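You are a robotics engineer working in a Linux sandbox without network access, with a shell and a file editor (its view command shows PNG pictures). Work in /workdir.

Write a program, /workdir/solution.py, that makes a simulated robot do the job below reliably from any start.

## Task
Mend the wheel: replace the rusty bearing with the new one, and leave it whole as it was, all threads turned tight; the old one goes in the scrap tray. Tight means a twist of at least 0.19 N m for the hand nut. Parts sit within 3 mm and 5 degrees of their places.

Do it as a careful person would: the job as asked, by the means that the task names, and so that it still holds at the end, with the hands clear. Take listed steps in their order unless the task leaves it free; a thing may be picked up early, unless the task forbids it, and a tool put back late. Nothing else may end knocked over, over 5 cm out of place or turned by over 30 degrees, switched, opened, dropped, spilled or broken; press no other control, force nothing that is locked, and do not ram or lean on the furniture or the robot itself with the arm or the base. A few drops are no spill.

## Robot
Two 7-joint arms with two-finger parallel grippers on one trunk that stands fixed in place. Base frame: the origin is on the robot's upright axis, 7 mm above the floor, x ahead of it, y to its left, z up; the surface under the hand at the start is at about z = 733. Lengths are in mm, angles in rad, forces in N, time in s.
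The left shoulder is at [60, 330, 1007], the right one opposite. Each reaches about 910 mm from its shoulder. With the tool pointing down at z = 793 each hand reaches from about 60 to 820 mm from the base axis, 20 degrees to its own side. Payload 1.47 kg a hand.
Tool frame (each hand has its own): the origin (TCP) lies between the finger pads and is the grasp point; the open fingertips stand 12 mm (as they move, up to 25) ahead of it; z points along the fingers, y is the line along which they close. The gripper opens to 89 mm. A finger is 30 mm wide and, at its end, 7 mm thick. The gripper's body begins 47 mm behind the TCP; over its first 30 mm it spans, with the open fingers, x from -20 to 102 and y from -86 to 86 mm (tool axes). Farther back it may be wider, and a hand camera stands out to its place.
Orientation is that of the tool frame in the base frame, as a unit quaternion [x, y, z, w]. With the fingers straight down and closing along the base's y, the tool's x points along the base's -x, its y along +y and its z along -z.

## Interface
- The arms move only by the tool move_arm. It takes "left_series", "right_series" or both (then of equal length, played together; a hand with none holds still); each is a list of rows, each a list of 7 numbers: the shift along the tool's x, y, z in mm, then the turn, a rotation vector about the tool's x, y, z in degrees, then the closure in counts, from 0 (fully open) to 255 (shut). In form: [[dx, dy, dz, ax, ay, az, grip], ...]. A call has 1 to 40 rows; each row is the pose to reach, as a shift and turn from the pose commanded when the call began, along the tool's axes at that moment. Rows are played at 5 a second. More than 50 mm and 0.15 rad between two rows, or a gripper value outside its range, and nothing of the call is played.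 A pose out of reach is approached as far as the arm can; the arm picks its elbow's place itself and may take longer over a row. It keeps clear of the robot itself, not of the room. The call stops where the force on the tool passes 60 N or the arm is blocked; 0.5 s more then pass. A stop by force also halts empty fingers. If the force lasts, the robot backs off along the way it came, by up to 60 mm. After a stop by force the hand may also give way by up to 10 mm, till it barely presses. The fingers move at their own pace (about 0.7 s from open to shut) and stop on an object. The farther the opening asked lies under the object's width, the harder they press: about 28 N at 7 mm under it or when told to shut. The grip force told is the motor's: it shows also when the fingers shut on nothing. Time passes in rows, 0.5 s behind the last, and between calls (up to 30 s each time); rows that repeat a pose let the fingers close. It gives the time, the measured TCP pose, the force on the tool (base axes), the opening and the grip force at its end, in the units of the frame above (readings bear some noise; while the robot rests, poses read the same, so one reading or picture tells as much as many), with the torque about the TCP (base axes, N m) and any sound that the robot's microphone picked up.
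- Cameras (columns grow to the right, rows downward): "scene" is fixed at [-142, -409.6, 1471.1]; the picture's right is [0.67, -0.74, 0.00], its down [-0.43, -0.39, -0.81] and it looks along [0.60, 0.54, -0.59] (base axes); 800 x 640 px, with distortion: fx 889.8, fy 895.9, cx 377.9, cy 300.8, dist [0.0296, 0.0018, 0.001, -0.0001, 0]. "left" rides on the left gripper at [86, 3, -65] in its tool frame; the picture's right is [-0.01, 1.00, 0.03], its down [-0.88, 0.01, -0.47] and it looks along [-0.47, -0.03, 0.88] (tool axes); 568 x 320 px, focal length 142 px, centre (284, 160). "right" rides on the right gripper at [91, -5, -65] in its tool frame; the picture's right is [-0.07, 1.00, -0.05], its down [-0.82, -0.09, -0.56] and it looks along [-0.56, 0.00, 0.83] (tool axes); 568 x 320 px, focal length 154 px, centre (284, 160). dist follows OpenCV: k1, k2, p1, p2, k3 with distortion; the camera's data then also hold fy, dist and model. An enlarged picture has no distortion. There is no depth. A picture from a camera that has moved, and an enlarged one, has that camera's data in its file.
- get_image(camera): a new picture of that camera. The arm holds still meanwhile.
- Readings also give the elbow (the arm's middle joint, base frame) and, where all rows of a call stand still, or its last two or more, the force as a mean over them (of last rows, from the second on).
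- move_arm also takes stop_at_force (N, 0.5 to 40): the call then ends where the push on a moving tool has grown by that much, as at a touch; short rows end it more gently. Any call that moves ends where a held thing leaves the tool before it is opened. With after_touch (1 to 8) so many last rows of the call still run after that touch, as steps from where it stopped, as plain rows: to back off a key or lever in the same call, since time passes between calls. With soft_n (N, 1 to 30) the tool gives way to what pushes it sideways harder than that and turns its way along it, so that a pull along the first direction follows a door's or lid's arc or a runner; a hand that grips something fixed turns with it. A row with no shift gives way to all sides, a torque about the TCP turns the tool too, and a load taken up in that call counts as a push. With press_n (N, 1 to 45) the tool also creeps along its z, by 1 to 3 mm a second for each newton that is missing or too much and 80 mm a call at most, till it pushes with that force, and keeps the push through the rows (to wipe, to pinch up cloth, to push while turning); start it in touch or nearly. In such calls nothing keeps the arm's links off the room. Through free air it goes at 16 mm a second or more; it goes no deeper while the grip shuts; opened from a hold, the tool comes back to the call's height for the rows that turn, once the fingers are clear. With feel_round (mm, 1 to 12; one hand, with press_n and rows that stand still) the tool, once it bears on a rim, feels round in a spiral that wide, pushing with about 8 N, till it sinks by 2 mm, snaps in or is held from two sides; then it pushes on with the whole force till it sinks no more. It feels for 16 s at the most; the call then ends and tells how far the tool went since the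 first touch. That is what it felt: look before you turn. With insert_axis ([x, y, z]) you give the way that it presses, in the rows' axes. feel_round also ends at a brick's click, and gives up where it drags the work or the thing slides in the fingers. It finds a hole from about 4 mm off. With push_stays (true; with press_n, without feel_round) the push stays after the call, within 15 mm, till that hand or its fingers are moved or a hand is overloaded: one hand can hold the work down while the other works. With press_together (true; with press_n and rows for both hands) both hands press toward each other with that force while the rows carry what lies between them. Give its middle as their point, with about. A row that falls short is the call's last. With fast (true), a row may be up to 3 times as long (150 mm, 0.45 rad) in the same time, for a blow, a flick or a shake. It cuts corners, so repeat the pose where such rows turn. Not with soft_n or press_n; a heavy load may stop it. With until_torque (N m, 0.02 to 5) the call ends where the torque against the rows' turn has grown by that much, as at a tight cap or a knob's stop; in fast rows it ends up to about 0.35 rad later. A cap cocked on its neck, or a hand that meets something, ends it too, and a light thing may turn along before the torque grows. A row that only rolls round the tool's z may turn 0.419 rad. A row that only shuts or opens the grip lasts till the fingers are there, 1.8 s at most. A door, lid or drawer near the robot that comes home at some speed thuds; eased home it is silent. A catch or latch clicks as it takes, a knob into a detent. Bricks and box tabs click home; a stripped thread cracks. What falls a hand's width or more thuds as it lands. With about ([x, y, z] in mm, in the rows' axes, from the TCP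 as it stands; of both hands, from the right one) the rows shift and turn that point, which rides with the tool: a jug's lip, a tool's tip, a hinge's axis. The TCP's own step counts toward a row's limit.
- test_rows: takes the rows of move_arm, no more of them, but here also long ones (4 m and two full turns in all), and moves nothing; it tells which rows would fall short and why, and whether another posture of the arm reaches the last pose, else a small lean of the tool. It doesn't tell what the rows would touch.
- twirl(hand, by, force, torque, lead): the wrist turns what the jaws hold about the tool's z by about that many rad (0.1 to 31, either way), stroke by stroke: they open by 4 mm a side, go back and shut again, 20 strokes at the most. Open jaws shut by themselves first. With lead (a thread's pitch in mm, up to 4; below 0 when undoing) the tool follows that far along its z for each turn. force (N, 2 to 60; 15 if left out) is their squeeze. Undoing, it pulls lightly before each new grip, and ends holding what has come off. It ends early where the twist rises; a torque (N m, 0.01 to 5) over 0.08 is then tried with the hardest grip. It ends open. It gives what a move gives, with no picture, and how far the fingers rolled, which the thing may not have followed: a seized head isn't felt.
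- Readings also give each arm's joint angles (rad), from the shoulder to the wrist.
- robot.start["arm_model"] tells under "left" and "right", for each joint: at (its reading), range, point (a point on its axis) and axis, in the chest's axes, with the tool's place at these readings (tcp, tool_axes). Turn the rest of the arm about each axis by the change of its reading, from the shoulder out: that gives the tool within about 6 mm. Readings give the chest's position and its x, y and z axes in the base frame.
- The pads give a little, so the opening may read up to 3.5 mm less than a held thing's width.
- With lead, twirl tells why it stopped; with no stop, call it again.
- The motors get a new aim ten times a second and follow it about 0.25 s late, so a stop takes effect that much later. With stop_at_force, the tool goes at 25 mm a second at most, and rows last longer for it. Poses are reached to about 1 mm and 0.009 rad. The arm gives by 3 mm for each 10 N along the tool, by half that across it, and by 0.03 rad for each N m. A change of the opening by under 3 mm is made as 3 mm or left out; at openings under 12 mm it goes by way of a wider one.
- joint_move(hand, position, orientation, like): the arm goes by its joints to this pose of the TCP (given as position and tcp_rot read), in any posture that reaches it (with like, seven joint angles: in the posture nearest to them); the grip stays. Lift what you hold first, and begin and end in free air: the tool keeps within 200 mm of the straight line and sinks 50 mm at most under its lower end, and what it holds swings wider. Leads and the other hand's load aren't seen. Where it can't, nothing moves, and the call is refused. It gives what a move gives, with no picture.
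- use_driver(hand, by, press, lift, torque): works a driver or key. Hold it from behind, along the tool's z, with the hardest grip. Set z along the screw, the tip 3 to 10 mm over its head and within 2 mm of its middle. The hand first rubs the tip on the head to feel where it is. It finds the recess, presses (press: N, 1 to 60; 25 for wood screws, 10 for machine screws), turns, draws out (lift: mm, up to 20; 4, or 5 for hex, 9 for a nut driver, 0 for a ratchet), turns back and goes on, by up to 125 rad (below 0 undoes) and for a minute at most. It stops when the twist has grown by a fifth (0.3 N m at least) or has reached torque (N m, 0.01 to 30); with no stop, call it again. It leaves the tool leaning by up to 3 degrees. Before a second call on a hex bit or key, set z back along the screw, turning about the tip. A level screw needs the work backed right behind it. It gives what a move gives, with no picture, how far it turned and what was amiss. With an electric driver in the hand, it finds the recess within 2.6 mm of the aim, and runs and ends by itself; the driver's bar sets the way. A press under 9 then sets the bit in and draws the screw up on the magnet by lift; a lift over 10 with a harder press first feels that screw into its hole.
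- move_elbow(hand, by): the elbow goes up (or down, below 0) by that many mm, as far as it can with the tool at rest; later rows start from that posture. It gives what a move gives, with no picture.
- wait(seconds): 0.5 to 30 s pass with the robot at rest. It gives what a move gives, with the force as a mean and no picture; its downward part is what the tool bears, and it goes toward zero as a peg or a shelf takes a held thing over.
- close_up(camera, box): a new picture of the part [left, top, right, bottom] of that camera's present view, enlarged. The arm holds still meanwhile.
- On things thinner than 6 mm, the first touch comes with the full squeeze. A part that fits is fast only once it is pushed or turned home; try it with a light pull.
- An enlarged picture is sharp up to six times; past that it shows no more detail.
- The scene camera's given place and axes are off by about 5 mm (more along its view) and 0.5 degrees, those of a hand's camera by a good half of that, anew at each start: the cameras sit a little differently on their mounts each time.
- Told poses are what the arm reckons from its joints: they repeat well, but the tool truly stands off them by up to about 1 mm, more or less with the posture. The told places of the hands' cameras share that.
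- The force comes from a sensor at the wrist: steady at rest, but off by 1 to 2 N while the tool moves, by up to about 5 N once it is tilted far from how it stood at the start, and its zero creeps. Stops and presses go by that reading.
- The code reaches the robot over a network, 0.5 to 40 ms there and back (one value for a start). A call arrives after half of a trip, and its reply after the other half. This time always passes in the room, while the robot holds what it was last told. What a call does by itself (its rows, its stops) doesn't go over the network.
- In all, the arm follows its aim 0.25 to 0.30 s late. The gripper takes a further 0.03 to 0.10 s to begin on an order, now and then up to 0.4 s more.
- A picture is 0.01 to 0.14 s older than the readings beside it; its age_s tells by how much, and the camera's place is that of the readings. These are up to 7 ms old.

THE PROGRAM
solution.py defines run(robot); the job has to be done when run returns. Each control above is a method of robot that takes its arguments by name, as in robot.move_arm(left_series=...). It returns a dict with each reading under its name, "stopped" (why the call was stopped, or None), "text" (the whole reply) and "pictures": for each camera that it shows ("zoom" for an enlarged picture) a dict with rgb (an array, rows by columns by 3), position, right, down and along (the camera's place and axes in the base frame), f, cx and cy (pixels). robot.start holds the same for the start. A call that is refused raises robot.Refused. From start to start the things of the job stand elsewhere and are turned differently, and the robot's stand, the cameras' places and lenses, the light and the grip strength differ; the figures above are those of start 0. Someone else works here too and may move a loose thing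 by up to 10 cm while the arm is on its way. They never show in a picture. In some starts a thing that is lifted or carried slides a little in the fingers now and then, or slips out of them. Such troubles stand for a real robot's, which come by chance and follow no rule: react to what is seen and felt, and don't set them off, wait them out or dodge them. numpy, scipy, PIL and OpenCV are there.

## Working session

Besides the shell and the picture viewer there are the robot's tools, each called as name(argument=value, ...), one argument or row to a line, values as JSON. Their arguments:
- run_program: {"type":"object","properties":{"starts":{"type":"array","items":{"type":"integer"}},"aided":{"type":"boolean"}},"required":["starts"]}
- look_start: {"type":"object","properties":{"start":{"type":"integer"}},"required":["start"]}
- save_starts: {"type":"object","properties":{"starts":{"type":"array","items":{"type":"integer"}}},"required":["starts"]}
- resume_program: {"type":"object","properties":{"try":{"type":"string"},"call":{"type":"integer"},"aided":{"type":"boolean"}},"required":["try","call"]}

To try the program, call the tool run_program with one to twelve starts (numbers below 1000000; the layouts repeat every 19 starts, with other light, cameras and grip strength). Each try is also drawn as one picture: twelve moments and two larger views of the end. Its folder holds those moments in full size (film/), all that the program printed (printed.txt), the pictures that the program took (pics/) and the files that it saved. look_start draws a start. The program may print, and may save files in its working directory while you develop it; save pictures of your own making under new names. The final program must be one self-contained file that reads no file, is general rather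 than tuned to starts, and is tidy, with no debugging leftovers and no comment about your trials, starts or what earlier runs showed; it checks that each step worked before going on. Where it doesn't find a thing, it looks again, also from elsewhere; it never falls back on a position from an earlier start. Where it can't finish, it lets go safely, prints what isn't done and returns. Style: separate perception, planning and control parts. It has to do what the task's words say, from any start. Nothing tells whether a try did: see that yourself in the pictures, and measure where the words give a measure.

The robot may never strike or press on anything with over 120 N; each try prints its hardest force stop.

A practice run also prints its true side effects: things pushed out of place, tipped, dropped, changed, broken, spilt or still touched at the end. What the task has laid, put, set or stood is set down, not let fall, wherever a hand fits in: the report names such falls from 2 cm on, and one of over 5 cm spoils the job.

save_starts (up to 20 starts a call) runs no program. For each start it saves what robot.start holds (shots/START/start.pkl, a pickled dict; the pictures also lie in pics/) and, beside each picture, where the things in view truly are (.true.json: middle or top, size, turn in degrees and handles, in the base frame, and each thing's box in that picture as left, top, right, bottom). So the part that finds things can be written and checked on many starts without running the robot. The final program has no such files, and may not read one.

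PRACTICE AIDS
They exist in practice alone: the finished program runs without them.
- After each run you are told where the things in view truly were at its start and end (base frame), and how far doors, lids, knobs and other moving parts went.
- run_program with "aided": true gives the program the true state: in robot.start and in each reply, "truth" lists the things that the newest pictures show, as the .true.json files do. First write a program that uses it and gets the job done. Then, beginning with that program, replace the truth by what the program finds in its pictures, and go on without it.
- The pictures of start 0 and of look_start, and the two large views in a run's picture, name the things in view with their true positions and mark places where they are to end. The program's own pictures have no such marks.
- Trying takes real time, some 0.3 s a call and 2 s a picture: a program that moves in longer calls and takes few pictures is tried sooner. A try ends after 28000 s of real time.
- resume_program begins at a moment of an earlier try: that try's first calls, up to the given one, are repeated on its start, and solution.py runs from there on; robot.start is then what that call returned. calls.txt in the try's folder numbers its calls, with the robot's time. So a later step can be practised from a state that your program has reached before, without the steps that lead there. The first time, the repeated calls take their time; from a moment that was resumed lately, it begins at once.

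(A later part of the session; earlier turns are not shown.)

```bash
cd /workdir && cat src/00_head.py src/10_shapes.py src/11_view.py
```

```text
"""Mend the cart wheel: take the axle's stack apart, swap the rusty bearing, build it up again.

Lengths are in mm and angles in degrees. The file has four parts: perception (pictures to
poses), planning (grips, free places and paths), control (arm motion) and the job itself.
"""
import itertools
from dataclasses import dataclass, field, replace
from functools import cache, cached_property

import cv2
import numpy as np
from scipy import ndimage
from scipy.optimize import least_squares
from scipy.spatial.transform import Rotation

UP = np.array([0.0, 0.0, 1.0])
FLAT = np.eye(3)[:2]
FULL_OPENING = 88.8


class Trouble(Exception):
    """A step did not work."""


def unit(v):
    return v / (np.linalg.norm(v, axis=-1, keepdims=True) + 1e-12)


def wrap(angle, period=360.0):
    return (angle + period / 2) % period - period / 2


def turn(vector):
    """Rotation matrix of a rotation vector."""
    return Rotation.from_rotvec(np.asarray(vector, float), degrees=True).as_matrix()


def bearing_of(v):
    return float(np.degrees(np.arctan2(v[1], v[0])))


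def flat_distance(a, b):
    return np.hypot(a[..., 0] - b[..., 0], a[..., 1] - b[..., 1])


def tip_reach(opening):
    """How far the fingertips stand ahead of the TCP at this opening."""
    return float(np.interp(opening, [0, 19, 30, 40, 50.7, 60.7, 74.7, 88.8],
                           [24.5, 25, 24.8, 24, 22.6, 20.6, 17.1, 12]))


@dataclass(frozen=True)
class Frame:
    """A rigid pose: origin p, and axes as the columns of R."""
    p: np.ndarray
    R: np.ndarray

    def __matmul__(self, other):
        return Frame(self.p + self.R @ other.p, self.R @ other.R)

    def inverse(self):
        return Frame(-self.R.T @ self.p, self.R.T)

    def outer(self, points):
        return np.asarray(points, float) @ self.R.T + self.p

    def inner(self, points):
        return (np.asarray(points, float) - self.p) @ self.R

    def shifted(self, by):
        return Frame(self.p + by, self.R)


def upright(x, y, z):
    return Frame(np.array([x, y, z], float), np.eye(3))


# ======================================================================================
# Perception: what the parts look like
# ======================================================================================

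class Shape:
    """A turned part about its z axis, at its drawn size, with its foot at z = 0.

    sections are its closed (r, z) outlines. creases are the circles (r, z) that show as edges;
    a third number makes a circle wavy. rounds show only where the view grazes them. walls
    (r, z from, z to) show as straight outlines.
    """
    GRAIN = 0.25
    LOBES = 8
    STEPS = np.cumsum(np.linspace(0.4, 3.0, 90))

    def __init__(self, sections, creases, rounds=(), walls=()):
        self.sections = [np.array(section, float) for section in sections]
        self.creases = [(*crease, 0.0)[:3] for crease in creases]
        self.rounds, self.walls = list(rounds), list(walls)
        self.radius, self.height = np.vstack(self.sections).max(axis=0)
        solid = np.zeros((int(self.height / self.GRAIN) + 6, int(self.radius / self.GRAIN) + 4), np.uint8)
        for section in self.sections:
            cv2.fillPoly(solid, [np.round(section / self.GRAIN + [0, 2]).astype(np.int32)], 1)
        self.solid = cv2.erode(solid, np.ones((5, 5), np.uint8)) > 0

    def moved(self, foot, flipped=False):
        """The same part with its lower end at another height, perhaps upside down."""
        def at(z):
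            return foot + (self.height - z if flipped else z)
        return Shape([[(r, at(z)) for r, z in section] for section in self.sections],
                     [(r, at(z), wave) for r, z, wave in self.creases],
                     [(r, at(z)) for r, z in self.rounds],
                     [(r, at(a), at(b)) for r, a, b in self.walls])

    @staticmethod
    def joined(shown, screens=()):
        """Parts on one axis as one shape. screens hide edges but show none of their own."""
        return Shape([section for shape in (*shown, *screens) for section in shape.sections],
                     [crease for shape in shown for crease in shape.creases],
                     [circle for shape in shown for circle in shape.rounds],
                     [wall for shape in shown for wall in shape.walls])

    @cached_property
    def hull(self):
        return np.vstack([self.circle(r, z)[0] for section in self.sections for r, z in section])

    @cached_property
    def _gaps(self):
        return ndimage.distance_transform_edt(~np.pad(self.solid, (0, 160)), self.GRAIN) - 0.5

    def gap(self, points):
        """How far these points are from the part, up to some 40 mm."""
        cells = np.array([points[:, 2] + 0.5, np.hypot(points[:, 0], points[:, 1])]) / self.GRAIN
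        return ndimage.map_coordinates(self._gaps, cells, order=0, mode="nearest")

    def _meets(self, points, directions, steps):
        q = points[:, None] + directions[:, None] * steps[:, None]
        rows = np.clip(q[..., 2] / self.GRAIN + 2.5, 0, self.solid.shape[0] - 1).astype(int)
        cols = np.minimum(np.hypot(q[..., 0], q[..., 1]) / self.GRAIN + 0.5, self.solid.shape[1] - 1)
        return self.solid[rows, cols.astype(int)].any(axis=1)

    def shows(self, points, eye):
        return ~self._meets(points, unit(eye - points), self.STEPS)

    @classmethod
    def circle(cls, r, z, wave=0.0):
        count = 96 if wave else int(np.clip(3 * r, 28, 110))
        a = np.linspace(0, 2 * np.pi, count, endpoint=False) + np.array([[0.0], [1e-3]])
        radius = r + wave * np.cos(cls.LOBES * a)
        points = np.stack([radius * np.cos(a), radius * np.sin(a), np.full_like(a, z)], axis=-1)
        return points[0], unit(points[1] - points[0])

    def outline(self, eye):
        """Points on the edges that show from eye, and the edges' directions there."""
        pieces = [self.circle(*crease) for crease in self.creases]
        for r, z in self.rounds:
            points, along = self.circle(r, z)
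            grazed = ~self._meets(points, unit(points - eye), self.STEPS[:18])
            pieces.append((points[grazed], along[grazed]))
        away = np.hypot(eye[0], eye[1])
        for r, low, high in self.walls:
            if away > r + 1:
                z = np.linspace(low, high, int(abs(high - low) / 2) + 3)[1:-1]
                for side in (-1, 1):
                    a = np.arctan2(eye[1], eye[0]) + side * np.arccos(r / away)
                    pieces.append(([r * np.cos(a), r * np.sin(a), 0] + z[:, None] * UP, np.tile(UP, (len(z), 1))))
        points, along = (np.vstack(column) for column in zip(*pieces))
        shown = self.shows(points, eye)
        return points[shown], along[shown]

    def skin(self, eye):
        """Points on the first section's surface that show from eye."""
        section = self.sections[0]
        rings = [a + (b - a) * t for a, b in zip(section, np.roll(section, -1, axis=0))
                 for t in np.linspace(0, 1, int(np.linalg.norm(b - a) / 2.5) + 2)[1:-1]]
        points = np.vstack([self.circle(r, z)[0][::3] for r, z in rings])
        return points[self.shows(points, eye)]


class Wires:
    """A shape that is given by straight edges alone."""

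    def __init__(self, segments, spacing):
        ends = np.array(segments, float)
        runs = [np.linspace(a, b, max(3, int(np.linalg.norm(b - a) / spacing))) for a, b in ends]
        self.points = np.vstack(runs)
        self.along = np.vstack([np.tile(unit(run[-1] - run[0]), (len(run), 1)) for run in runs])

    def outline(self, eye):
        return self.points, self.along


BEARING = Shape([[(11.3, 0), (21.2, 0), (22, 0.8), (22, 9), (17.4, 9), (17.4, 17.8), (15.4, 20), (11.3, 20),
                  (10.4, 18.9), (10.4, 1.2)]],
                creases=[(12.7, 0), (16.3, 0), (10.4, 1.2), (21.9, 0.8), (21.9, 9), (17.4, 17.8), (15.1, 20),
                         (12.5, 20), (10.4, 18.9)],
                walls=[(22, 0.8, 9), (17.4, 9, 17.8)])
SPACER = Shape([[(11.3, 0), (14, 0.4), (14, 29.2), (11.3, 29.6), (10.5, 28), (10.5, 1.6)]],
               creases=[(13.9, 0.6), (11.3, 0), (13.9, 29), (11.3, 29.6)], walls=[(14, 0.6, 29)])
WHEEL = Shape([[(19.7, 0), (24.8, 0), (24.8, 23), (53.7, 23), (53.7, 13.5), (57, 12.7), (68, 11.5), (74.4, 18),
                (75, 26), (74.4, 34), (68, 40.5), (57, 39.3), (53.7, 38.5), (53.7, 29), (24.8, 29), (24.8, 52),
                (19.7, 52), (17.8, 49.9), (17.8, 2.1)]],
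              creases=[(57, 39.3), (53.7, 38.2), (17.8, 49.9), (24.6, 52), (57, 12.7), (53.7, 13.8), (17.8, 2.1),
                       (24.6, 0)],
              rounds=[(74.4, 34), (74.4, 18)])
WASHER = Shape([[(10.8, 0), (25.9, 0), (25.9, 4), (10.8, 4)]],
               creases=[], rounds=[(25.8, 0.2), (25.8, 3.8), (10.8, 0.2), (10.8, 3.8)])
NUT = Shape([[(6.9, 0), (17, 0), (17, 13), (6.9, 13)]],
            creases=[(6.9, 0.3), (6.9, 12.7), (18, 0.7, 1.65), (18, 12.3, 1.65)])
CAP = Shape([[(5, 0), (13, 0), (13, 16), (9, 18.3), (5, 19.5), (0, 20), (0, 15), (5, 15)]],
            creases=[(13, 0.7), (12.85, 15.9), (5, 0.5)], rounds=[(9, 18.3), (5, 19.5)], walls=[(13, 0.7, 16)])
AXLE = Shape([[(0, 0), (15, 0), (15, 45), (10, 45), (10, 114), (6, 117.7), (6, 124), (4.7, 125.4), (4.7, 144.3),
               (3.4, 146), (0, 146)]],
             creases=[(9.9, 113.9), (4.7, 144.3)], walls=[(10, 45, 114), (4.7, 126, 144)])
FINGERS = Wires([[(x0, side * y0, z0), (x1, side * y1, z1)] for side in (-1, 1) for (x0, y0, z0), (x1, y1, z1) in [
    ((15, 47.2, 10.8), (15, 50.8, 10.8)), ((11, 44.4, 11.2), (-11, 44.4, 11.2)),
    ((-14.9, 44.4, 6), (-14.9, 44.4, -20)), ((15, 51.75, 9), (15, 51.75, -2))]], spacing=0.5)
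TRAY = Wires([np.array([(0.5, -0.4, 0), (0.5, 0.4, 0)]) @ turn([0, 0, a]) for a in (0, 90, 180, 270)], spacing=0.06)
TRAY_HEIGHT, TRAY_FLOOR = 30.0, 4.0
RUSTY = 0.35


@dataclass(frozen=True)
class Seat:
    """A place in the stack: the part's shape, its foot's height over the bench, which way up it sits."""
    name: str
    shape: Shape
    foot: float
    flipped: bool = False

    @property
    def mounted(self):
        return self.shape.moved(self.foot, self.flipped)


SEATS = {seat.name: seat for seat in (
    Seat("lower bearing", BEARING, 45), Seat("spacer", SPACER, 65), Seat("wheel", WHEEL, 54),
    Seat("upper bearing", BEARING, 95, True), Seat("washer", WASHER, 115), Seat("nut", NUT, 119.5),
    Seat("cap", CAP, 133))}
WHOLE_STACK = Shape.joined([AXLE] + [seat.mounted for seat in SEATS.values() if seat.shape is not NUT],
                           screens=[SEATS["nut"].mounted])


@cache
def built_up(names):
    """The axle with the parts of these seats on it."""
    return Shape.joined([AXLE] + [SEATS[name].mounted for name in names])


# ======================================================================================
# Perception: pictures, and fitting shapes to them
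# ======================================================================================

class View:
    """A picture with its camera. mount is the camera's true pose in its told one.

    hand is the tool frame and the opening of the gripper that the camera rides on.
    """

    def __init__(self, picture, mount=upright(0, 0, 0), hand=None):
        axes = np.column_stack([picture[key] for key in ("right", "down", "along")])
        self.told = Frame(np.asarray(picture["position"], float), axes)
        self.frame = self.told @ mount
        self.focal = np.array([picture["f"], picture.get("fy", picture["f"])], float)
        self.centre = np.array([picture["cx"], picture["cy"]]) - 0.5
        self.bend = np.asarray(picture.get("dist", (0.0, 0.0)), float)[:2]
        self.rgb = np.asarray(picture["rgb"], np.float32)
        self.size = np.array(self.rgb.shape[1::-1])
        self.lab = cv2.cvtColor(self.rgb / 255, cv2.COLOR_RGB2Lab)
        self.smooth = cv2.GaussianBlur(self.lab, (0, 0), 0.9)
        self.hand = hand
        self._fields = {}

    def project(self, points):
        q = self.frame.inner(points)
        flat = q[..., :2] / np.maximum(q[..., 2:], 1.0)
        if self.bend.any():
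            r2 = np.minimum((flat ** 2).sum(axis=-1, keepdims=True), 1.0)
            flat = flat * (1 + self.bend[0] * r2 + self.bend[1] * r2 ** 2)
        return flat * self.focal + self.centre

    def pixels_per_mm(self, point):
        return self.focal[0] / max(self.frame.inner(point)[2], 20.0)

    def frames(self, pixels):
        return ((pixels > 1) & (pixels < self.size - 2)).all(axis=-1)

    def sees(self, points):
        """Which points lie in the picture and not behind the camera's own gripper."""
        seen = self.frames(self.project(points))
        if self.hand:
            tool, opening = self.hand
            half, tip = opening / 2, tip_reach(opening)
            eye = tool.inner(self.frame.p)
            rays = tool.inner(points) - eye + 1e-9
            for box in ([(-17, half, tip - 50), (17, half + 11, tip + 1)],
                        [(-17, -half - 11, tip - 50), (17, -half, tip + 1)],
                        [(-22, -half - 45, -120), (22, half + 45, tip - 42)]):
                ends = np.stack([(np.array(corner) - eye) / rays for corner in box])
                enter, leave = ends.min(axis=0).max(axis=-1), ends.max(axis=0).min(axis=-1)
                seen = seen & ~((enter < leave) & (enter > 0) & (enter < 1))
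        return seen

    @staticmethod
    def sample(image, pixels):
        grid = np.clip(pixels, -9, 9999).astype(np.float32).reshape(-1, pixels.shape[-2], 2)
        values = cv2.remap(image, grid, None, cv2.INTER_LINEAR, borderMode=cv2.BORDER_REPLICATE)
        return values.reshape(pixels.shape[:-1] + image.shape[2:])

    def colours(self, points):
        return self.sample(self.rgb, self.project(points))

    def edge_field(self, blur):
        """Each pixel's edge direction as a doubled angle, weak and strong edges counting alike."""
        blur = round(max(blur, 0.7), 1)
        if blur not in self._fields:
            lab = cv2.GaussianBlur(self.lab, (0, 0), blur)
            gx, gy = (cv2.Sobel(lab, cv2.CV_32F, *order) * (blur / 8) for order in ((1, 0), (0, 1)))
            xx, yy, xy = (gx * gx).sum(axis=-1), (gy * gy).sum(axis=-1), (gx * gy).sum(axis=-1)
            self._fields[blur] = np.dstack([xx - yy, 2 * xy]) / (xx + yy + 1.0)[..., None]
        return self._fields[blur]

    def normals(self, points, along):
        t = unit(self.project(points + 0.1 * along) - self.project(points))
        return np.stack([t[..., 1], -t[..., 0]], axis=-1)

    def agreement(self, points, along, shifts, blur):
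        """How well the picture's edges run along these edges, for each of their shifts (-1 to 1)."""
        if len(points) < 12:
            return np.zeros(len(shifts))
        if len(shifts) > 400 and len(points) > 120:
            points, along = points[::len(points) // 60], along[::len(points) // 60]
        edges = self.edge_field(blur * self.pixels_per_mm(points.mean(axis=0)))
        n = self.normals(points, along)
        doubled = np.stack([n[:, 0] ** 2 - n[:, 1] ** 2, 2 * n[:, 0] * n[:, 1]], axis=-1)
        scores = []
        for batch in np.array_split(shifts, len(shifts) // 2000 + 1):
            pixels = self.project(points + batch[:, None])
            scores.append(((self.sample(edges, pixels) * doubled).sum(axis=-1) * self.frames(pixels)).mean(axis=1))
        return np.concatenate(scores)


class Match:
    """A shape's edge points, each paired with the picture's edge that lies within reach mm across it."""

    def __init__(self, view, points, along, reach):
        self.view, self.points = view, points
        self.pixels_per_mm = view.pixels_per_mm(points.mean(axis=0))
        self.normals = view.normals(points, along)
        span = max(2.0, reach * self.pixels_per_mm)
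        steps = np.linspace(-span, span, 2 * int(2 * span) + 1)
        n = self.normals[:, None]
        line = view.project(points)[:, None] + n * steps[:, None]
        across, beside = (np.linalg.norm(view.sample(view.smooth, line + d) - view.sample(view.smooth, line - d), axis=-1)
                          for d in (n, n[..., ::-1] * [1, -1]))
        peaks = np.zeros(across.shape, bool)
        peaks[:, 1:-1] = (across[:, 1:-1] >= across[:, :-2]) & (across[:, 1:-1] > across[:, 2:])
        strength = np.maximum(across - beside, 0) * peaks
        best = np.arange(len(points)), (np.sqrt(strength) * np.exp(-(steps / span) ** 2)).argmax(axis=1)
        self.pixels, self.weights = line[best], strength[best] ** 2 / (strength[best] ** 2 + 9.0)

    @staticmethod
    def all_in(views, guess, reach):
        edges = [(view, *guess.edges(view)) for view in views]
        return [Match(view, points, along, reach) for view, points, along in edges if len(points) >= 12]

    def misfit(self, points):
        return self.weights * ((self.view.project(points) - self.pixels) * self.normals).sum(axis=1) / self.pixels_per_mm


@dataclass(frozen=True)
class Sighting:
    """A shape at a pose and size, and how well pictures bear that out."""
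    shape: object
    frame: Frame
    scale: float
    score: float = 0.0

    @property
    def axis(self):
        return self.frame.R[:, 2]

    @property
    def middle(self):
        return self.frame.p + self.axis * self.shape.height * self.scale / 2

    def edges(self, view):
        points, along = self.shape.outline(self.frame.inner(view.frame.p) / self.scale)
        points, along = self.frame.outer(points * self.scale), along @ self.frame.R.T
        seen = view.frames(view.project(points)) if self.shape is FINGERS else view.sees(points)
        return points[seen], along[seen]

    def warmth(self, view):
        """High for rust, brass and the orange cap; about zero for steel and black."""
        points = self.frame.outer(self.shape.skin(self.frame.inner(view.frame.p) / self.scale) * self.scale)
        points = points[view.sees(points)]
        if not len(points):
            return 0.0
        red, _, blue = np.log(view.colours(points) + 5).T
        return float(np.percentile(red - blue, 75))

    def turned(self, vector):
        """The same, turned about its middle."""
        R = turn(vector)
        return replace(self, frame=Frame(self.middle + R @ (self.frame.p - self.middle), R @ self.frame.R))


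def lattice(axes, reach, step):
    """Shifts on a grid along the given axes, up to reach either way."""
    ticks = np.arange(-int(reach / step), int(reach / step) + 1) * step
    return np.array(list(itertools.product(ticks, repeat=len(axes)))) @ np.array(axes, float)


def scan(views, guesses, shifts, blur):
    """Each guess at its best shift, the best first."""
    found = []
    for guess in guesses:
        scores = np.mean([view.agreement(*guess.edges(view), shifts, blur) for view in views], axis=0)
        found.append(replace(guess, frame=guess.frame.shifted(shifts[scores.argmax()]), score=float(scores.max())))
    return sorted(found, key=lambda sighting: -sighting.score)


def scored(views, guess):
    scores = [view.agreement(*guess.edges(view), np.zeros((1, 3)), 0.4)[0] for view in views]
    return replace(guess, score=float(np.mean(scores)))


def refine(views, guess, shifts=(), turns=(), resize=False, reaches=(1.8, 1.2, 0.8, 0.6)):
    """Pull a guess onto the pictures' edges; it may shift along and turn about the given axes."""
    shifts, turns = np.reshape(shifts, (-1, 3)), np.reshape(turns, (-1, 3))
    a, b = len(shifts), len(shifts) + len(turns)
    for reach in reaches:
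        matches = Match.all_in(views, guess, reach)
        if not matches:
            break
        origin = guess.frame.p

        def carry(points, x):
            return origin + x[:a] @ shifts + (1 + x[b:].sum() / 50) * (points - origin) @ turn(x[a:b] @ turns).T

        def misfit(x):
            return np.concatenate([0.03 * x] + [match.misfit(carry(match.points, x)) for match in matches])

        x = least_squares(misfit, np.zeros(b + resize), loss="cauchy", f_scale=reach / 4, max_nfev=15).x
        guess = replace(guess, frame=Frame(carry(origin, x), turn(x[a:b] @ turns) @ guess.frame.R),
                        scale=guess.scale * (1 + x[b:].sum() / 50))
    return scored(views, guess)


def mount_from_fingers(views):
    """The error of a hand camera's told place, from where its own open fingers show."""
    tool = views[0].hand[0]
    guess = scan(views, [Sighting(FINGERS, tool, 1.0)], lattice(np.eye(3), 9, 1.2), 0.7)[0]
    fingers = refine(views, guess, np.eye(3), reaches=(1.0, 0.7, 0.5))
    if fingers.score < 0.6:
        raise Trouble("the fingers do not show against what is behind them")
    return views[0].told.inverse() @ views[0].frame.shifted(tool.p - fingers.frame.p)


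def mount_from_stack(finger_views, stack_views, stack, mount):
    """A hand camera's whole pose error, fitted together with the place and size of the stack."""
    fingers = Sighting(FINGERS, finger_views[0].hand[0], 1.0)

    def remount(x):
        for view in finger_views + stack_views:
            view.frame = view.told @ Frame(x[:3], turn(x[3:6]))
        return replace(stack, frame=upright(x[6], x[7], stack.frame.p[2]), scale=x[8] / 100)

    x = np.array([*mount.p, 0, 0, 0, *stack.frame.p[:2], 100 * stack.scale])
    for reach in (1.8, 1.2, 0.8, 0.6):
        before = remount(x)
        on_fingers, on_stack = Match.all_in(finger_views, fingers, 0.6), Match.all_in(stack_views, before, reach)

        def misfit(x):
            now = remount(x)
            return np.concatenate([0.5 * x[3:6]] + [match.misfit(match.points) for match in on_fingers] + [
                match.misfit(now.frame.p + (match.points - before.frame.p) * now.scale / before.scale)
                for match in on_stack])

        x = least_squares(misfit, x, loss="soft_l1", f_scale=reach / 6, max_nfev=20).x
    return Frame(x[:3], turn(x[3:6])), scored(stack_views, remount(x))


def spot_wheel(views):
    """A first, rough foot of the axle: a green disc in a dark tyre under an orange cap."""
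    feet = np.array(list(itertools.product(range(250, 860, 7), range(-450, 451, 7), (722, 739, 756))), float)
    disc, tyre = Shape.circle(43, 83)[0][::9], Shape.circle(64, 90)[0][::9]
    total = np.zeros(len(feet))
    for view in views:
        rgb = cv2.GaussianBlur(view.rgb, (0, 0), 1.0) / np.median(view.rgb, axis=(0, 1))
        red, green, blue = np.log(rgb + 0.05).transpose(2, 0, 1)
        likeness = [np.clip((green - red) / 0.3, 0, 1), np.clip((-0.3 - np.maximum(red, green)) / 0.3, 0, 1),
                    np.clip((red - blue - 0.4) / 0.6, 0, 1)]
        for batch in np.array_split(np.arange(len(feet)), 4):
            parts = []
            for image, points in zip(likeness, (disc, tyre, np.array([[0, 0, 140.0]]))):
                pixels = view.project(feet[batch, None] + points)
                parts.append((view.sample(image.astype(np.float32), pixels) * view.frames(pixels)).mean(axis=1))
            total[batch] += parts[0] * parts[1] * (1 + parts[2])
    return feet[total.argmax()]
```

```bash
cd /workdir && cat src/12_bench.py src/20_planning.py
```

```text
# ======================================================================================
# Perception: the bench and what lies on it
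# ======================================================================================

def stands_out(colours, usable, cell):
    """Which cells of a top view differ from the bench's speckled surface."""
    logs = np.log(cv2.GaussianBlur(colours, (0, 0), 2.2 / cell) + 6)
    tones = np.dstack([logs.mean(axis=2), logs[..., 0] - logs[..., 2], logs[..., 1] - logs.mean(axis=2)])
    u, v = np.meshgrid(*(np.linspace(-1, 1, n) for n in usable.shape), indexing="ij")
    terms = np.dstack([np.ones_like(u), u, v, u * u, u * v, v * v])
    limits = np.array([0.24, 0.11, 0.06])
    odd = (np.abs(tones - np.median(tones[usable], axis=0)) / limits).max(axis=2)
    for _ in range(3):
        plain = usable & (odd < 0.6)
        odd = (np.abs(tones - terms @ np.linalg.lstsq(terms[plain], tones[plain], rcond=None)[0]) / limits).max(axis=2)
    return ndimage.binary_opening((odd > 1) & usable, np.ones((3, 3)))


class Bench:
    """The bench top: its height, and its outline as far back as the leaflet."""
    CELL, SPAN = 2.5, 520.0

    def __init__(self, views, foot):
        self.foot = np.array(foot, float)
        ticks = np.arange(-self.SPAN, self.SPAN + 1, self.CELL)
        self.offsets = np.dstack([*np.meshgrid(ticks, ticks, indexing="ij"), np.zeros((len(ticks),) * 2)])
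        self.sides = self._find_sides(views)

    @property
    def z(self):
        return self.foot[2]

    @property
    def cells(self):
        return self.foot + self.offsets

    def depth_inside(self, points):
        return np.min([distance - (points - self.foot) @ normal for normal, distance in self.sides], axis=0)

    def _find_sides(self, views):
        """Left, front, right and leaflet side: straight edges that fall together in all top views."""
        slopes = []
        for view in views:
            seen = ndimage.binary_erosion(view.sees(self.cells), iterations=4)
            seen &= np.linalg.norm(self.offsets, axis=2) < self.SPAN
            logs = np.log(cv2.GaussianBlur(view.colours(self.cells), (0, 0), 1.2) + 6)
            tones = np.dstack([logs.mean(axis=2), 3 * (logs[..., 1] - logs[..., 2]), 3 * (logs[..., 1] - logs[..., 0])])
            slopes.append((self.offsets[seen][:, :2], np.stack(np.gradient(tones, axis=(0, 1)), axis=-1)[seen]))
        bins = int(self.SPAN / self.CELL) + 1

        def profile(angle):
            normal = turn([0, 0, angle])[:2, 0]
            tangent = normal[::-1] * [1, -1]
            strengths = []
            for offsets, slope in slopes:
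                near = (np.abs(offsets @ tangent) < 200) & (offsets @ normal > 90)
                index = (offsets[near] @ normal / self.CELL).astype(int)
                across, along = slope[near] @ normal, slope[near] @ tangent
                steps = across / np.sqrt((across ** 2 + 4 * along ** 2).sum(axis=1, keepdims=True) + 0.012 ** 2)
                count = np.bincount(index, minlength=bins)
                mean = np.linalg.norm([np.bincount(index, step, bins) for step in steps.T], axis=0) / (count + 15)
                strengths.append(ndimage.maximum_filter1d(mean, 3))
            return np.sort(strengths, axis=0)[-2] + 0.3 * np.mean(strengths, axis=0)

        def side(angle, strength):
            return turn([0, 0, angle])[:, 0], self.CELL * (np.argmax(strength > 0.75 * strength.max()) + 1)

        def frame_strength(back):
            return sum(profile(back + quarter).max() for quarter in (90, 180, 270))

        back = max(np.arange(-60, 61, 3.0), key=frame_strength)
        back = max(back + np.arange(-2, 2.1, 1.0), key=frame_strength)
        back = max((a for a in back + np.array([-90, 0, 90]) if abs(a) < 75), key=lambda a: self._clutter(slopes, a))
        leaflet = max(back + np.arange(-14, 15, 1.0), key=lambda angle: profile(angle)[:int(320 / self.CELL)].max())
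        return [side(angle, profile(angle)) for angle in (back + 90, back + 180, back + 270, leaflet)]

    @staticmethod
    def _clutter(slopes, angle):
        """How much print shows beyond the wheel in that direction."""
        normal = turn([0, 0, angle])[:2, 0]
        busy = [np.linalg.norm(slope[(np.abs(offsets @ (normal[::-1] * [1, -1])) < 150) & (offsets @ normal > 170)
                                     & (offsets @ normal < 330), 0], axis=1) > 0.04 for offsets, slope in slopes]
        return np.concatenate(busy).mean()

    def _behind_stack(self, view, girth):
        eye = view.frame.p - self.foot
        return np.any([np.linalg.norm((self.offsets + (eye - self.offsets) * z / eye[2])[..., :2], axis=2) < r
                       for r, z in ((girth, 65), (girth, 90), (28, 115), (15, 145))], axis=0)

    def covered(self, views, girth):
        """The cells that differ from the bare bench, or that no view shows. girth is the stack's radius."""
        inside = self.depth_inside(self.cells) > 8
        votes = np.zeros(inside.shape, int)
        for view in views:
            seen = view.sees(self.cells) & inside & ~self._behind_stack(view, girth)
            marks = ndimage.binary_dilation(stands_out(view.colours(self.cells), seen, self.CELL), iterations=2)
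            votes += np.where(ndimage.binary_fill_holes(marks), 2, -3) * seen
        return inside & (votes >= 0)


def spot_tray(views, places):
    """The likeliest pose of the tray's square rim, with its middle at one of the places."""
    rim = places.mean(axis=0)
    guesses = []
    for size, yaw in itertools.product((101, 109, 117), np.arange(0, 90, 6.0)):
        R = turn([0, 0, yaw])
        points, along = rim + size * TRAY.points @ R.T, TRAY.along @ R.T
        scores = np.mean([view.agreement(points, along, places - rim, 2.2) for view in views], axis=0)
        guesses.append(Sighting(TRAY, Frame(places[scores.argmax()], R), size, float(scores.max())))
    return best_of(guesses)


def best_of(sightings):
    return max(sightings, key=lambda sighting: sighting.score)


def poses_about(shape, scale, middle, leans):
    """A part with its middle at a point and its axis leaning by each of these angles, all round."""
    turns = [turn(way * UP) @ turn([0, lean, 0]) @ turn(spin * UP)
             for lean in leans if lean <= 90 or shape in (CAP, BEARING)
             for way in np.linspace(0, 360, int(20 * np.sin(np.radians(lean))) + 1, endpoint=False)
             for spin in ((0, 11, 22, 34) if shape is NUT else (0,))]
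    return [Sighting(shape, Frame(middle - R[:, 2] * scale * shape.height / 2, R), scale) for R in turns]


def find_standing(views, shape, scale, spot, reach):
    """The best fit of a part that stands on either end within reach of a spot."""
    guesses = poses_about(shape, scale, spot + scale * shape.height / 2 * UP, (0, 180))
    guesses = scan(views, guesses, lattice(FLAT, reach, 2.0), 1.1)[:3]
    guesses = scan(views, guesses, lattice(FLAT, 4, 1.0), 0.7)
    return best_of(refine(views, guess, FLAT, [UP]) for guess in guesses)


def find_fallen(views, shape, scale, middle, reach):
    """The best fit of a part that lies in any way within reach of a point. It takes two views or more."""
    shifts = (lattice(FLAT, reach, 3.0)[:, None] + lattice([UP], 9, 3.0)).reshape(-1, 3)
    guesses = scan(views, poses_about(shape, scale, middle, range(0, 181, 18)), shifts, 1.5)[:12]
    guesses = scan(views, guesses, lattice(np.eye(3), 3, 1.0), 0.9)[:4]
    return best_of(refine(views, guess, np.eye(3), np.eye(3), reaches=(2.5, 1.8, 1.2, 0.8)) for guess in guesses)


def find_on_axle(view, stack, name, below):
    """The fit of the topmost part on the axle; its frame is as far off the stack's as the part is off its seat."""
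    seat = SEATS[name]
    shape = Shape.joined([seat.mounted], screens=[built_up(below)])
    guesses = [replace(stack, shape=shape).turned(a * UP) for a in (range(0, 45, 5) if seat.shape is NUT else [0])]
    turns = [UP] * (seat.shape is NUT)
    if seat.shape is WASHER:
        return refine([view], scan([view], guesses, lattice(FLAT, 6, 1.0), 0.7)[0], FLAT)
    guess = scan([view], guesses, np.arange(-2, AXLE.height - seat.foot, 0.5)[:, None] * UP, 0.7)[0]
    found = refine([view], guess, [UP], turns, reaches=(1.2, 0.8, 0.6))
    return found if found.score > 0.6 else refine([view], found, np.eye(3), np.eye(3))


def find_in_hand(view, guess):
    """The fit of a held part where it was gripped, and its best fit anywhere between the pads."""
    x, y, z = view.hand[0].R.T
    slid = scan([view], [guess.turned(a * y) for a in range(-18, 19, 6)], lattice([x, z], 9, 1.0), 0.7)[0]
    return refine([view], guess, [x, y, z], reaches=(0.8, 0.6)), refine([view], slid, [x, y, z], [y])


# ======================================================================================
# Planning
# ======================================================================================

@dataclass(frozen=True)
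class Pose:
    """A tool pose. heading is the compass direction of the camera's side, and is not wrapped.

    tilt leans the fingers from straight down toward the heading; roll turns the tool about them.
    """
    p: np.ndarray
    heading: float
    tilt: float = 0.0
    roll: float = 0.0

    @property
    def frame(self):
        R = turn([0, 0, self.heading]) @ turn([0, -self.tilt, 0]) @ np.diag([1.0, -1, -1]) @ turn([0, 0, self.roll])
        return Frame(np.asarray(self.p, float), R)

    @staticmethod
    def of(frame, near=None):
        heading, roll = (near.heading, near.roll) if near else (0.0, 0.0)
        R = frame.R @ turn([0, 0, -roll])
        heading += wrap(bearing_of(R[:, 1]) + 90 - heading)
        return Pose(frame.p, heading, float(np.degrees(np.arctan2(R[2, 0], -R[2, 2]))), roll)

    def shifted(self, by):
        return replace(self, p=self.p + np.asarray(by, float))

    def at_height(self, z):
        return self.shifted((z - self.p[2]) * UP)

    def angle_to(self, other):
        return float(np.hypot(abs(other.heading - self.heading) + abs(other.roll - self.roll), other.tilt - self.tilt))

    def steps_to(self, goal, step, swing):
        count = int(max(np.linalg.norm(goal.p - self.p) / step, self.angle_to(goal) / swing)) + 1
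        ends = [np.array([*pose.p, pose.heading, pose.tilt, pose.roll]) for pose in (self, goal)]
        return [Pose(v[:3], *v[3:]) for v in np.linspace(*ends, count + 1)[1:]]


class Reach:
    """What one arm can reach, from the lengths of its links."""

    def __init__(self, start, name):
        model = start["arm_model"][name]
        joints = np.array(model["point"], float)
        self.shoulder = np.array(start["chest position"]) + joints[0]
        self.length = np.linalg.norm(joints[3] - joints[0]) + np.linalg.norm(joints[4] - joints[3])
        hand, fingers = np.array(model["tcp"]) - joints[4], np.array(model["axis"][6])
        self.hand_length = abs(hand @ fingers)
        self.hand_offset = np.linalg.norm(np.cross(hand, fingers))

    def outward(self, point):
        """The heading at which the wrist's last joint is in the middle of its range."""
        return bearing_of(point - self.shoulder)

    def unwound(self, pose):
        middle = self.outward(pose.p)
        return replace(pose, heading=middle + wrap(pose.heading - middle))

    def spare(self, pose):
        """By how much the arm could stretch farther than this pose needs."""
        fingers = pose.frame.R[:, 2]
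        wrist = pose.p - self.hand_length * fingers - self.shoulder
        return self.length - np.hypot(wrist @ fingers, np.linalg.norm(np.cross(wrist, fingers)) - self.hand_offset)
```

```bash
cd /workdir && cat src/21_site.py
```

```text
def upward(tilt):
    """The upward direction in the frame of a tool at this tilt."""
    return Pose(UP, 0, tilt).frame.R[2]


@dataclass(frozen=True)
class Hold:
    """How a part sits in the fingers, and what that grip is good for.

    foot is the middle of its underside in the tool's frame, tilt the tool's tilt for setting it down,
    and play by how much more than the part's width the fingers open.
    """
    use: str
    foot: np.ndarray
    tilt: float
    width: float
    play: float = 14.0

    @staticmethod
    def by_tips(use, width, tips, tilt=0.0):
        """The hold that has the fingers' lowest point at this height over the part's underside."""
        return Hold(use, np.array([-15.0 * np.sign(tilt), 0, tip_reach(width)]) - tips * upward(tilt), tilt, width)

    def pose(self, spot, heading):
        return Pose(spot - Pose(spot, heading, self.tilt).frame.R @ self.foot, heading, self.tilt)


# Width, fingertip height and tilt of each grip. The lower bearing is taken aslant, so that the
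# axle's tip passes in front of the palm. The last two leave the lower end free for the other hand.
GRIPS = {"cap": (26, 3.5, 0), "nut": (37, 3, 0), "washer": (51.5, -1, 0), "upper bearing": (43.7, 12.7, 0),
         "wheel": (49.6, 33, 0), "spacer": (28, 15.5, 0), "lower bearing": (43.7, -2, 40),
         "bearing's body": (34.8, 11, 0), "cap's rim": (26, 13.5, 0)}
# Radius, lower end and upper end of the wall by which a fallen part can be gripped.
WALLS = {CAP: (13, 0, 16), NUT: (19, 0, 13), WASHER: (25.8, 0, 4), BEARING: (21.9, 0, 9), SPACER: (14, 0, 29.6),
         WHEEL: (24.8, 29, 52)}


def gripper_points(opening):
    """Points on the outside of the gripper, in its own frame."""
    half, tip = opening / 2, tip_reach(opening)
    rings = [((-15, -7, 0, 7, 15), (half, half + 7), (tip,)), ((-15, 0, 15), (half, half + 7), (tip - 12,)),
             ((-15, 15), (half, half + 13), (tip - 25, tip - 40)), ((-14, 14), (half + 25,), (tip - 48,)),
             ((-20, 20), (10, 35, 62 + 0.27 * opening), (-47, -77)), ((70, 110), (22,), (-50,)),
             ((-70,), (30,), (-100,)), ((-45, 45), (25,), (-130, -180))]
    return np.array([(x, side * y, z) for ring in rings for x, y, z in itertools.product(*ring) for side in (-1, 1)])


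@dataclass(eq=False)
class Part:
    """A part of the wheel, where it was last seen or put, and the poses at which gripping it has failed."""
    name: str
    seen: Sighting
    missed: list = field(default_factory=list)

    @property
    def hull(self):
        return self.seen.frame.outer(self.seen.shape.hull * self.seen.scale)

    @property
    def radius(self):
        return flat_distance(self.hull, self.seen.middle).max()

    @property
    def height(self):
        return np.ptp(self.hull[:, 2])

    @property
    def foot(self):
        return np.array([*self.seen.middle[:2], self.hull[:, 2].min()])

    @property
    def flipped(self):
        return self.seen.axis[2] < 0 and self.seen.shape in (CAP, BEARING)

    def distrust(self, pose):
        return 10 * sum(np.trace(pose.frame.R @ other.frame.R.T) > 2.8 for other in self.missed)


class Obstacles:
    """What the hand must keep off. Posts are upright cylinders: x, y, top and radius."""
    LEAFLET_LEAN = np.radians(15)

    def __init__(self, site, but=None, near=None):
        def nearby(posts):
            posts = np.reshape(posts, (-1, 4))
            return posts if near is None else posts[flat_distance(posts, near) < 150]

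        self.foot, self.scale, self.leaflet = site.stack.frame.p, site.scale, site.bench.sides[-1]
        self.stack = built_up(tuple(site.mounted))
        plate = site.on_axle(11) + lattice([side[0] for side in site.bench.sides[:2]], 42, 14) * site.scale
        rim = site.tray.frame.outer(np.clip(TRAY.points * 1.25, -0.5, 0.5) * site.tray.scale)
        self.known = nearby([(*point, 8) for point in plate] + [(*point, 3) for point in rim] + [
            (*(part.foot + part.height * UP), part.radius) for part in site.loose if part is not but])
        self.unknown = nearby([(*point[:2], site.bench.z + 34, 0) for point in site.clutter])

    @staticmethod
    def _gap_to_posts(points, posts):
        beside = flat_distance(points[:, None], posts) - posts[:, 3]
        return np.maximum(beside, points[:, 2:] - posts[:, 2]).min(initial=99)

    def gap(self, points):
        """The least gap between these points and the stack, the leaflet and the other known things."""
        offsets, (normal, distance) = points - self.foot, self.leaflet
        leaflet = (distance - offsets @ normal) * np.cos(self.LEAFLET_LEAN) + offsets[:, 2] * np.sin(self.LEAFLET_LEAN)
        return min(self._gap_to_posts(points, self.known), leaflet.min(), self.stack.gap(offsets / self.scale).min())

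    def doubt(self, points):
        """Grows from 0 to 10 as the points come near places that may be covered."""
        return 6 - np.clip(self._gap_to_posts(points, self.unknown), -8, 12) / 2


class Site:
    """All that is known of the bench: what is on the axle, what lies about, and where there is room."""

    def __init__(self, bench, stack):
        self.bench, self.stack = bench, stack
        self.mounted = {name: Part(name, self.seated(seat)) for name, seat in SEATS.items()}
        self.loose = []
        self.tray = None
        self.clutter = np.zeros((0, 3))

    @property
    def scale(self):
        return self.stack.scale

    @property
    def girth(self):
        return built_up(tuple(self.mounted)).radius * self.scale

    @property
    def tray_floor(self):
        return self.tray.frame.p - (TRAY_HEIGHT - TRAY_FLOOR) * UP

    def on_axle(self, height):
        return self.stack.frame.p + height * self.scale * UP

    def seated(self, seat):
        sighting = Sighting(seat.shape, upright(*self.on_axle(seat.foot)), self.scale)
        return sighting.turned([180 * seat.flipped, 0, 0])

    def hold_for(self, use, on_bench):
        width, tips, tilt = GRIPS[use]
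        return Hold.by_tips(use, width * self.scale, (max(tips, 0.4) if on_bench else tips) * self.scale, tilt)

    def depth_in_tray(self, points):
        return self.tray.scale / 2 - np.abs(self.tray.frame.inner(points)[..., :2]).max(axis=-1)

    def stands_free(self, part):
        """Whether a part stands on one end on the open bench."""
        return (abs(part.seen.axis[2]) > 0.99 and abs(part.foot[2] - self.bench.z) < 3 and len(part.missed) < 2
                and self.depth_in_tray(part.foot) < 0
                and flat_distance(part.foot, self.stack.frame.p) > max(self.girth, 50) + 30)

    def keep_clutter(self, points):
        """Note those of these covered places that no known thing accounts for."""
        unknown = (flat_distance(points, self.stack.frame.p) > 55) & (self.depth_in_tray(points) < -14)
        for part in self.loose:
            unknown &= flat_distance(points, part.foot) > part.radius + 16
        self.clutter = points[unknown]

    def hiding_places(self):
        """Points near which a lost part may lie: unexplained patches, the stack, the tray and the parked wheel."""
        places, points = [], self.clutter
        while len(points):
            crowd = (flat_distance(points[:, None], points) < 20).sum(axis=1)
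            if crowd.max() < 10:
                break
            places.append(points[crowd.argmax()] + 11 * UP)
            points = points[flat_distance(points, places[-1]) > 32]
        ring = unit(lattice(FLAT, 1, 1))
        places += list(self.on_axle(16) + 48 * ring) + list(self.tray_floor + 11 * UP + 34 * ring[::2] @ self.tray.frame.R.T)
        places += [self.on_axle(height) for height in range(55, 156, 20)]
        if "wheel" in self.mounted:
            places += list(self.on_axle(99) + 48 * ring)
        return places + [point for part in self.loose if part.seen.shape is WHEEL for point in part.foot + 44 * UP + 48 * ring]

    def best_pose(self, reach, hold, spot, headings=None, part=None):
        """The pose for a hold at a spot that leaves the hand the most room."""
        obstacles = Obstacles(self, part, spot)
        middle, span = reach.outward(spot), 70 if hold.tilt > 30 else 130
        headings = middle + (np.arange(-span, span + 1, 10) if headings is None else wrap(headings - middle))
        shell = gripper_points(hold.width + hold.play)
        options = []
        for pose in (hold.pose(spot, heading) for heading in headings if abs(heading - middle) < 150):
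            way_down = np.vstack([pose.frame.outer(shell) + rise * UP for rise in (0, 25, 50)])
            room = min(obstacles.gap(way_down), 3 * reach.spare(pose.shifted(60 * UP)), 18)
            if room > 0:
                cost = obstacles.doubt(way_down) + 2 * abs(pose.heading - middle) / span
                options.append((room - cost - (part.distrust(pose) if part else 0), pose))
        if not options:
            raise Trouble("there is no room for the hand")
        return max(options, key=lambda option: option[0])[1]

    def viewpoints(self, reach, part):
        """Up to three poses from which the hand's camera sees a part past the stack, from sides well apart."""
        obstacles, middle = Obstacles(self), part.seen.middle
        marks = (part.hull[::7] - self.stack.frame.p) / self.scale
        options = []
        for swing, ahead, aside in itertools.product((-100, -50, 0, 50, 100), (-90, -30, 20), (-70, 0, 70)):
            heading = reach.outward(middle) + swing
            pose = Pose(middle + turn(heading * UP) @ [ahead, aside, 75], heading, 10)
            while obstacles.gap(pose.frame.outer(gripper_points(FULL_OPENING))) < 15 and pose.p[2] < self.bench.z + 230:
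                pose = pose.shifted(10 * UP)
            if flat_distance(pose.p, self.stack.frame.p) < 130:
                pose = pose.at_height(max(pose.p[2], self.bench.z + 180))
            eye = pose.frame.outer([88, 0, -65])
            if reach.spare(pose) > 5 and pose.p[2] < self.bench.z + 230:
                shown = obstacles.stack.shows(marks, (eye - self.stack.frame.p) / self.scale).mean()
                options.append((shown - abs(swing) / 1500 - (aside != 0) * (ahead + 100) / 400, unit(eye - middle), pose))
        chosen = []
        for merit, side, pose in sorted(options, key=lambda option: -option[0]):
            if all(side @ other < 0.85 for other, _ in chosen) and (len(chosen) < 2 or merit > 0.7):
                chosen.append((side, pose))
        if len(chosen) < 2:
            raise Trouble(f"the {part.name} lies out of reach")
        return sorted((pose for _, pose in chosen[:3]), key=lambda pose: pose.heading)

    def free_spot(self, radius, reaches, reserved=()):
        """A roomy place on the bench that all these arms reach. reserved are posts to be kept free."""
        spots = self.bench.cells[::4, ::4].reshape(-1, 3)
        spots = spots[self.bench.depth_inside(spots) > max(55, radius + 5)]
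        spots = spots[[min(reach.spare(Pose(spot + 190 * UP, 0)) for reach in reaches) > 10 for spot in spots]]
        obstacles = Obstacles(self)
        posts = np.vstack([obstacles.known, obstacles.unknown, (*self.on_axle(0), self.girth), *reserved])
        room = (flat_distance(spots[:, None], posts) - posts[:, 3]).min(axis=1) - radius
        if not len(spots) or room.max() < 3:
            raise Trouble("there is no free place on the bench")
        merit = np.minimum(room, 38) + 0.15 * np.minimum(self.bench.depth_inside(spots) - radius, 80)
        return spots[np.argmax(merit - 0.04 * flat_distance(spots, self.stack.frame.p))]

    def route(self, start, goal, shell):
        """Poses that lead up from start, level over all things and down to goal, for a tool with these outer points."""
        if flat_distance(start.p, goal.p) < 8 and start.angle_to(goal) < 8:
            return [goal]
        obstacles = Obstacles(self)
        obstacles.known = np.vstack([obstacles.known, (*self.on_axle(AXLE.height), 18)])
        height = max(min(start.p[2], goal.p[2]), self.bench.z + 80)
        for pose in [start] + start.steps_to(goal, 15, 10):
            points = pose.at_height(height).frame.outer(shell)
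            while obstacles.gap(points) < 7 or points[:, 2].min() < self.bench.z + 58:
                height, points = height + 3, points + 3 * UP
                if height > self.bench.z + 400:
                    raise Trouble("there is no clear way")
        return [start.at_height(max(height, start.p[2])), goal.at_height(max(height, goal.p[2])), goal]


class Rescue:
    """Grips for a part that lies in any way, each with the tilt at which it is then set down."""
    TILTS = (-20, 0, 22, 45, 60)
    LEAST_TILT, MOST_TILT, RIGHTS_ITSELF = -22.0, 52.0, 26.0
    PLAY = 9.0

    def __init__(self, site, reach, part):
        self.site, self.reach, self.part, self.seen = site, reach, part, part.seen
        self.obstacles = Obstacles(site, part, part.seen.middle)
        self.hull = part.hull - part.seen.middle
        radius, low, high = np.array(WALLS[self.seen.shape]) * site.scale
        self.diameter = 2 * radius
        self.wall = self.seen.frame.outer(np.linspace(low, high, 20)[:, None] * UP) - self.seen.middle
        self.wall_length = high - low

    def best(self):
        """The pose for gripping, and the hold."""
        options = [option for heading, width in self._ways() for tilt in self.TILTS
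                   for option in self._grips(Pose(self.seen.middle, heading, tilt), width)]
        if not options:
            raise Trouble(f"the fingers cannot get at the {self.part.name}")
        return max(options, key=lambda option: option[0])[1:]

    def _ways(self):
        """Headings at which the pads meet the part's wall or else its ends, with its width there."""
        middle, along, upright_share = self.reach.outward(self.seen.middle), bearing_of(self.seen.axis), abs(self.seen.axis[2])
        swings = range(0, 360, 20) if upright_share > 0.95 else (0, 12, -12, 180, 168, 192)
        ways = [(along + swing, self.diameter) for swing in swings]
        if upright_share < 0.6:
            ways += [(along + swing, self.seen.shape.height * self.seen.scale) for swing in (-90, 90)]
        return [(middle + wrap(heading - middle), width) for heading, width in ways if abs(wrap(heading - middle)) < 145]

    def _grips(self, attitude, width):
        R = attitude.frame.R
        opening = np.ptp(self.hull @ R[:, 1]) + self.PLAY if self.seen.shape is not WHEEL else width + self.PLAY
        shell = np.vstack([gripper_points(opening), gripper_points(width)[:20]])
        for aside in (-12, -8, -4, 0, 4, 8, 12):
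            for depth in np.arange(14, -10, -2.0):
                middle = np.array([aside, 0, tip_reach(width) - depth])
                pose = attitude.shifted(-R @ middle)
                points, bite = pose.frame.outer(shell), self._bite(R, middle, width)
                if bite < 2.5 or points[:, 2].min() < self.site.bench.z + 1 or self.reach.spare(pose.shifted(70 * UP)) < 3:
                    continue
                if self.site.depth_in_tray(pose.p) > 0 and points[:, 2].min() < self.site.tray_floor[2] + 1:
                    continue
                room = self.obstacles.gap(np.vstack([points - back * R[:, 2] for back in (0, 15, 30)]))
                if room > 0.5:
                    hold, gain = self._hold(attitude, middle, width, opening)
                    cost = self.obstacles.doubt(points) / 2 + abs(attitude.tilt) / 20 + self.part.distrust(pose)
                    yield 1.5 * min(bite, 8) + 2 * min(room, 4) + gain - cost, pose, hold

    def _bite(self, R, middle, width):
        """How much of the part lies between the pads."""
        def depth_in_pad(points):
            return np.minimum(15 - np.abs(points[..., 0]), tip_reach(width) - points[..., 2])

        if width != self.diameter:
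            return depth_in_pad(middle) + 4
        return self.wall_length * np.clip(depth_in_pad(middle + self.wall @ R) / min(2.5, self.wall_length / 4), 0, 1).mean()

    def _hold(self, attitude, middle, width, opening):
        """The hold that sets the part down as nearly upright as can be, and what that is worth."""
        R, shape = attitude.frame.R, self.seen.shape
        ends = [self.seen.axis @ R] + [-self.seen.axis @ R] * (shape is not CAP or self.seen.axis[2] < -0.5)
        upright_at = min((np.degrees(np.arctan2(end[0], -end[2])) for end in ends), key=lambda tilt: abs(tilt - 15))
        tilt = np.clip(upright_at, self.LEAST_TILT, self.MOST_TILT)
        rights = width == self.diameter and abs(tilt - upright_at) < self.RIGHTS_ITSELF
        tilt = tilt if rights else attitude.tilt
        up = upward(tilt)
        underside = (self.hull @ R @ up).min()
        fall = max(underside - ((gripper_points(width) - middle) @ up).min(), 0)
        hold = Hold("rescue", middle + (underside - fall) * up, tilt, width, opening - width)
        return hold, 12 * rights - fall
```

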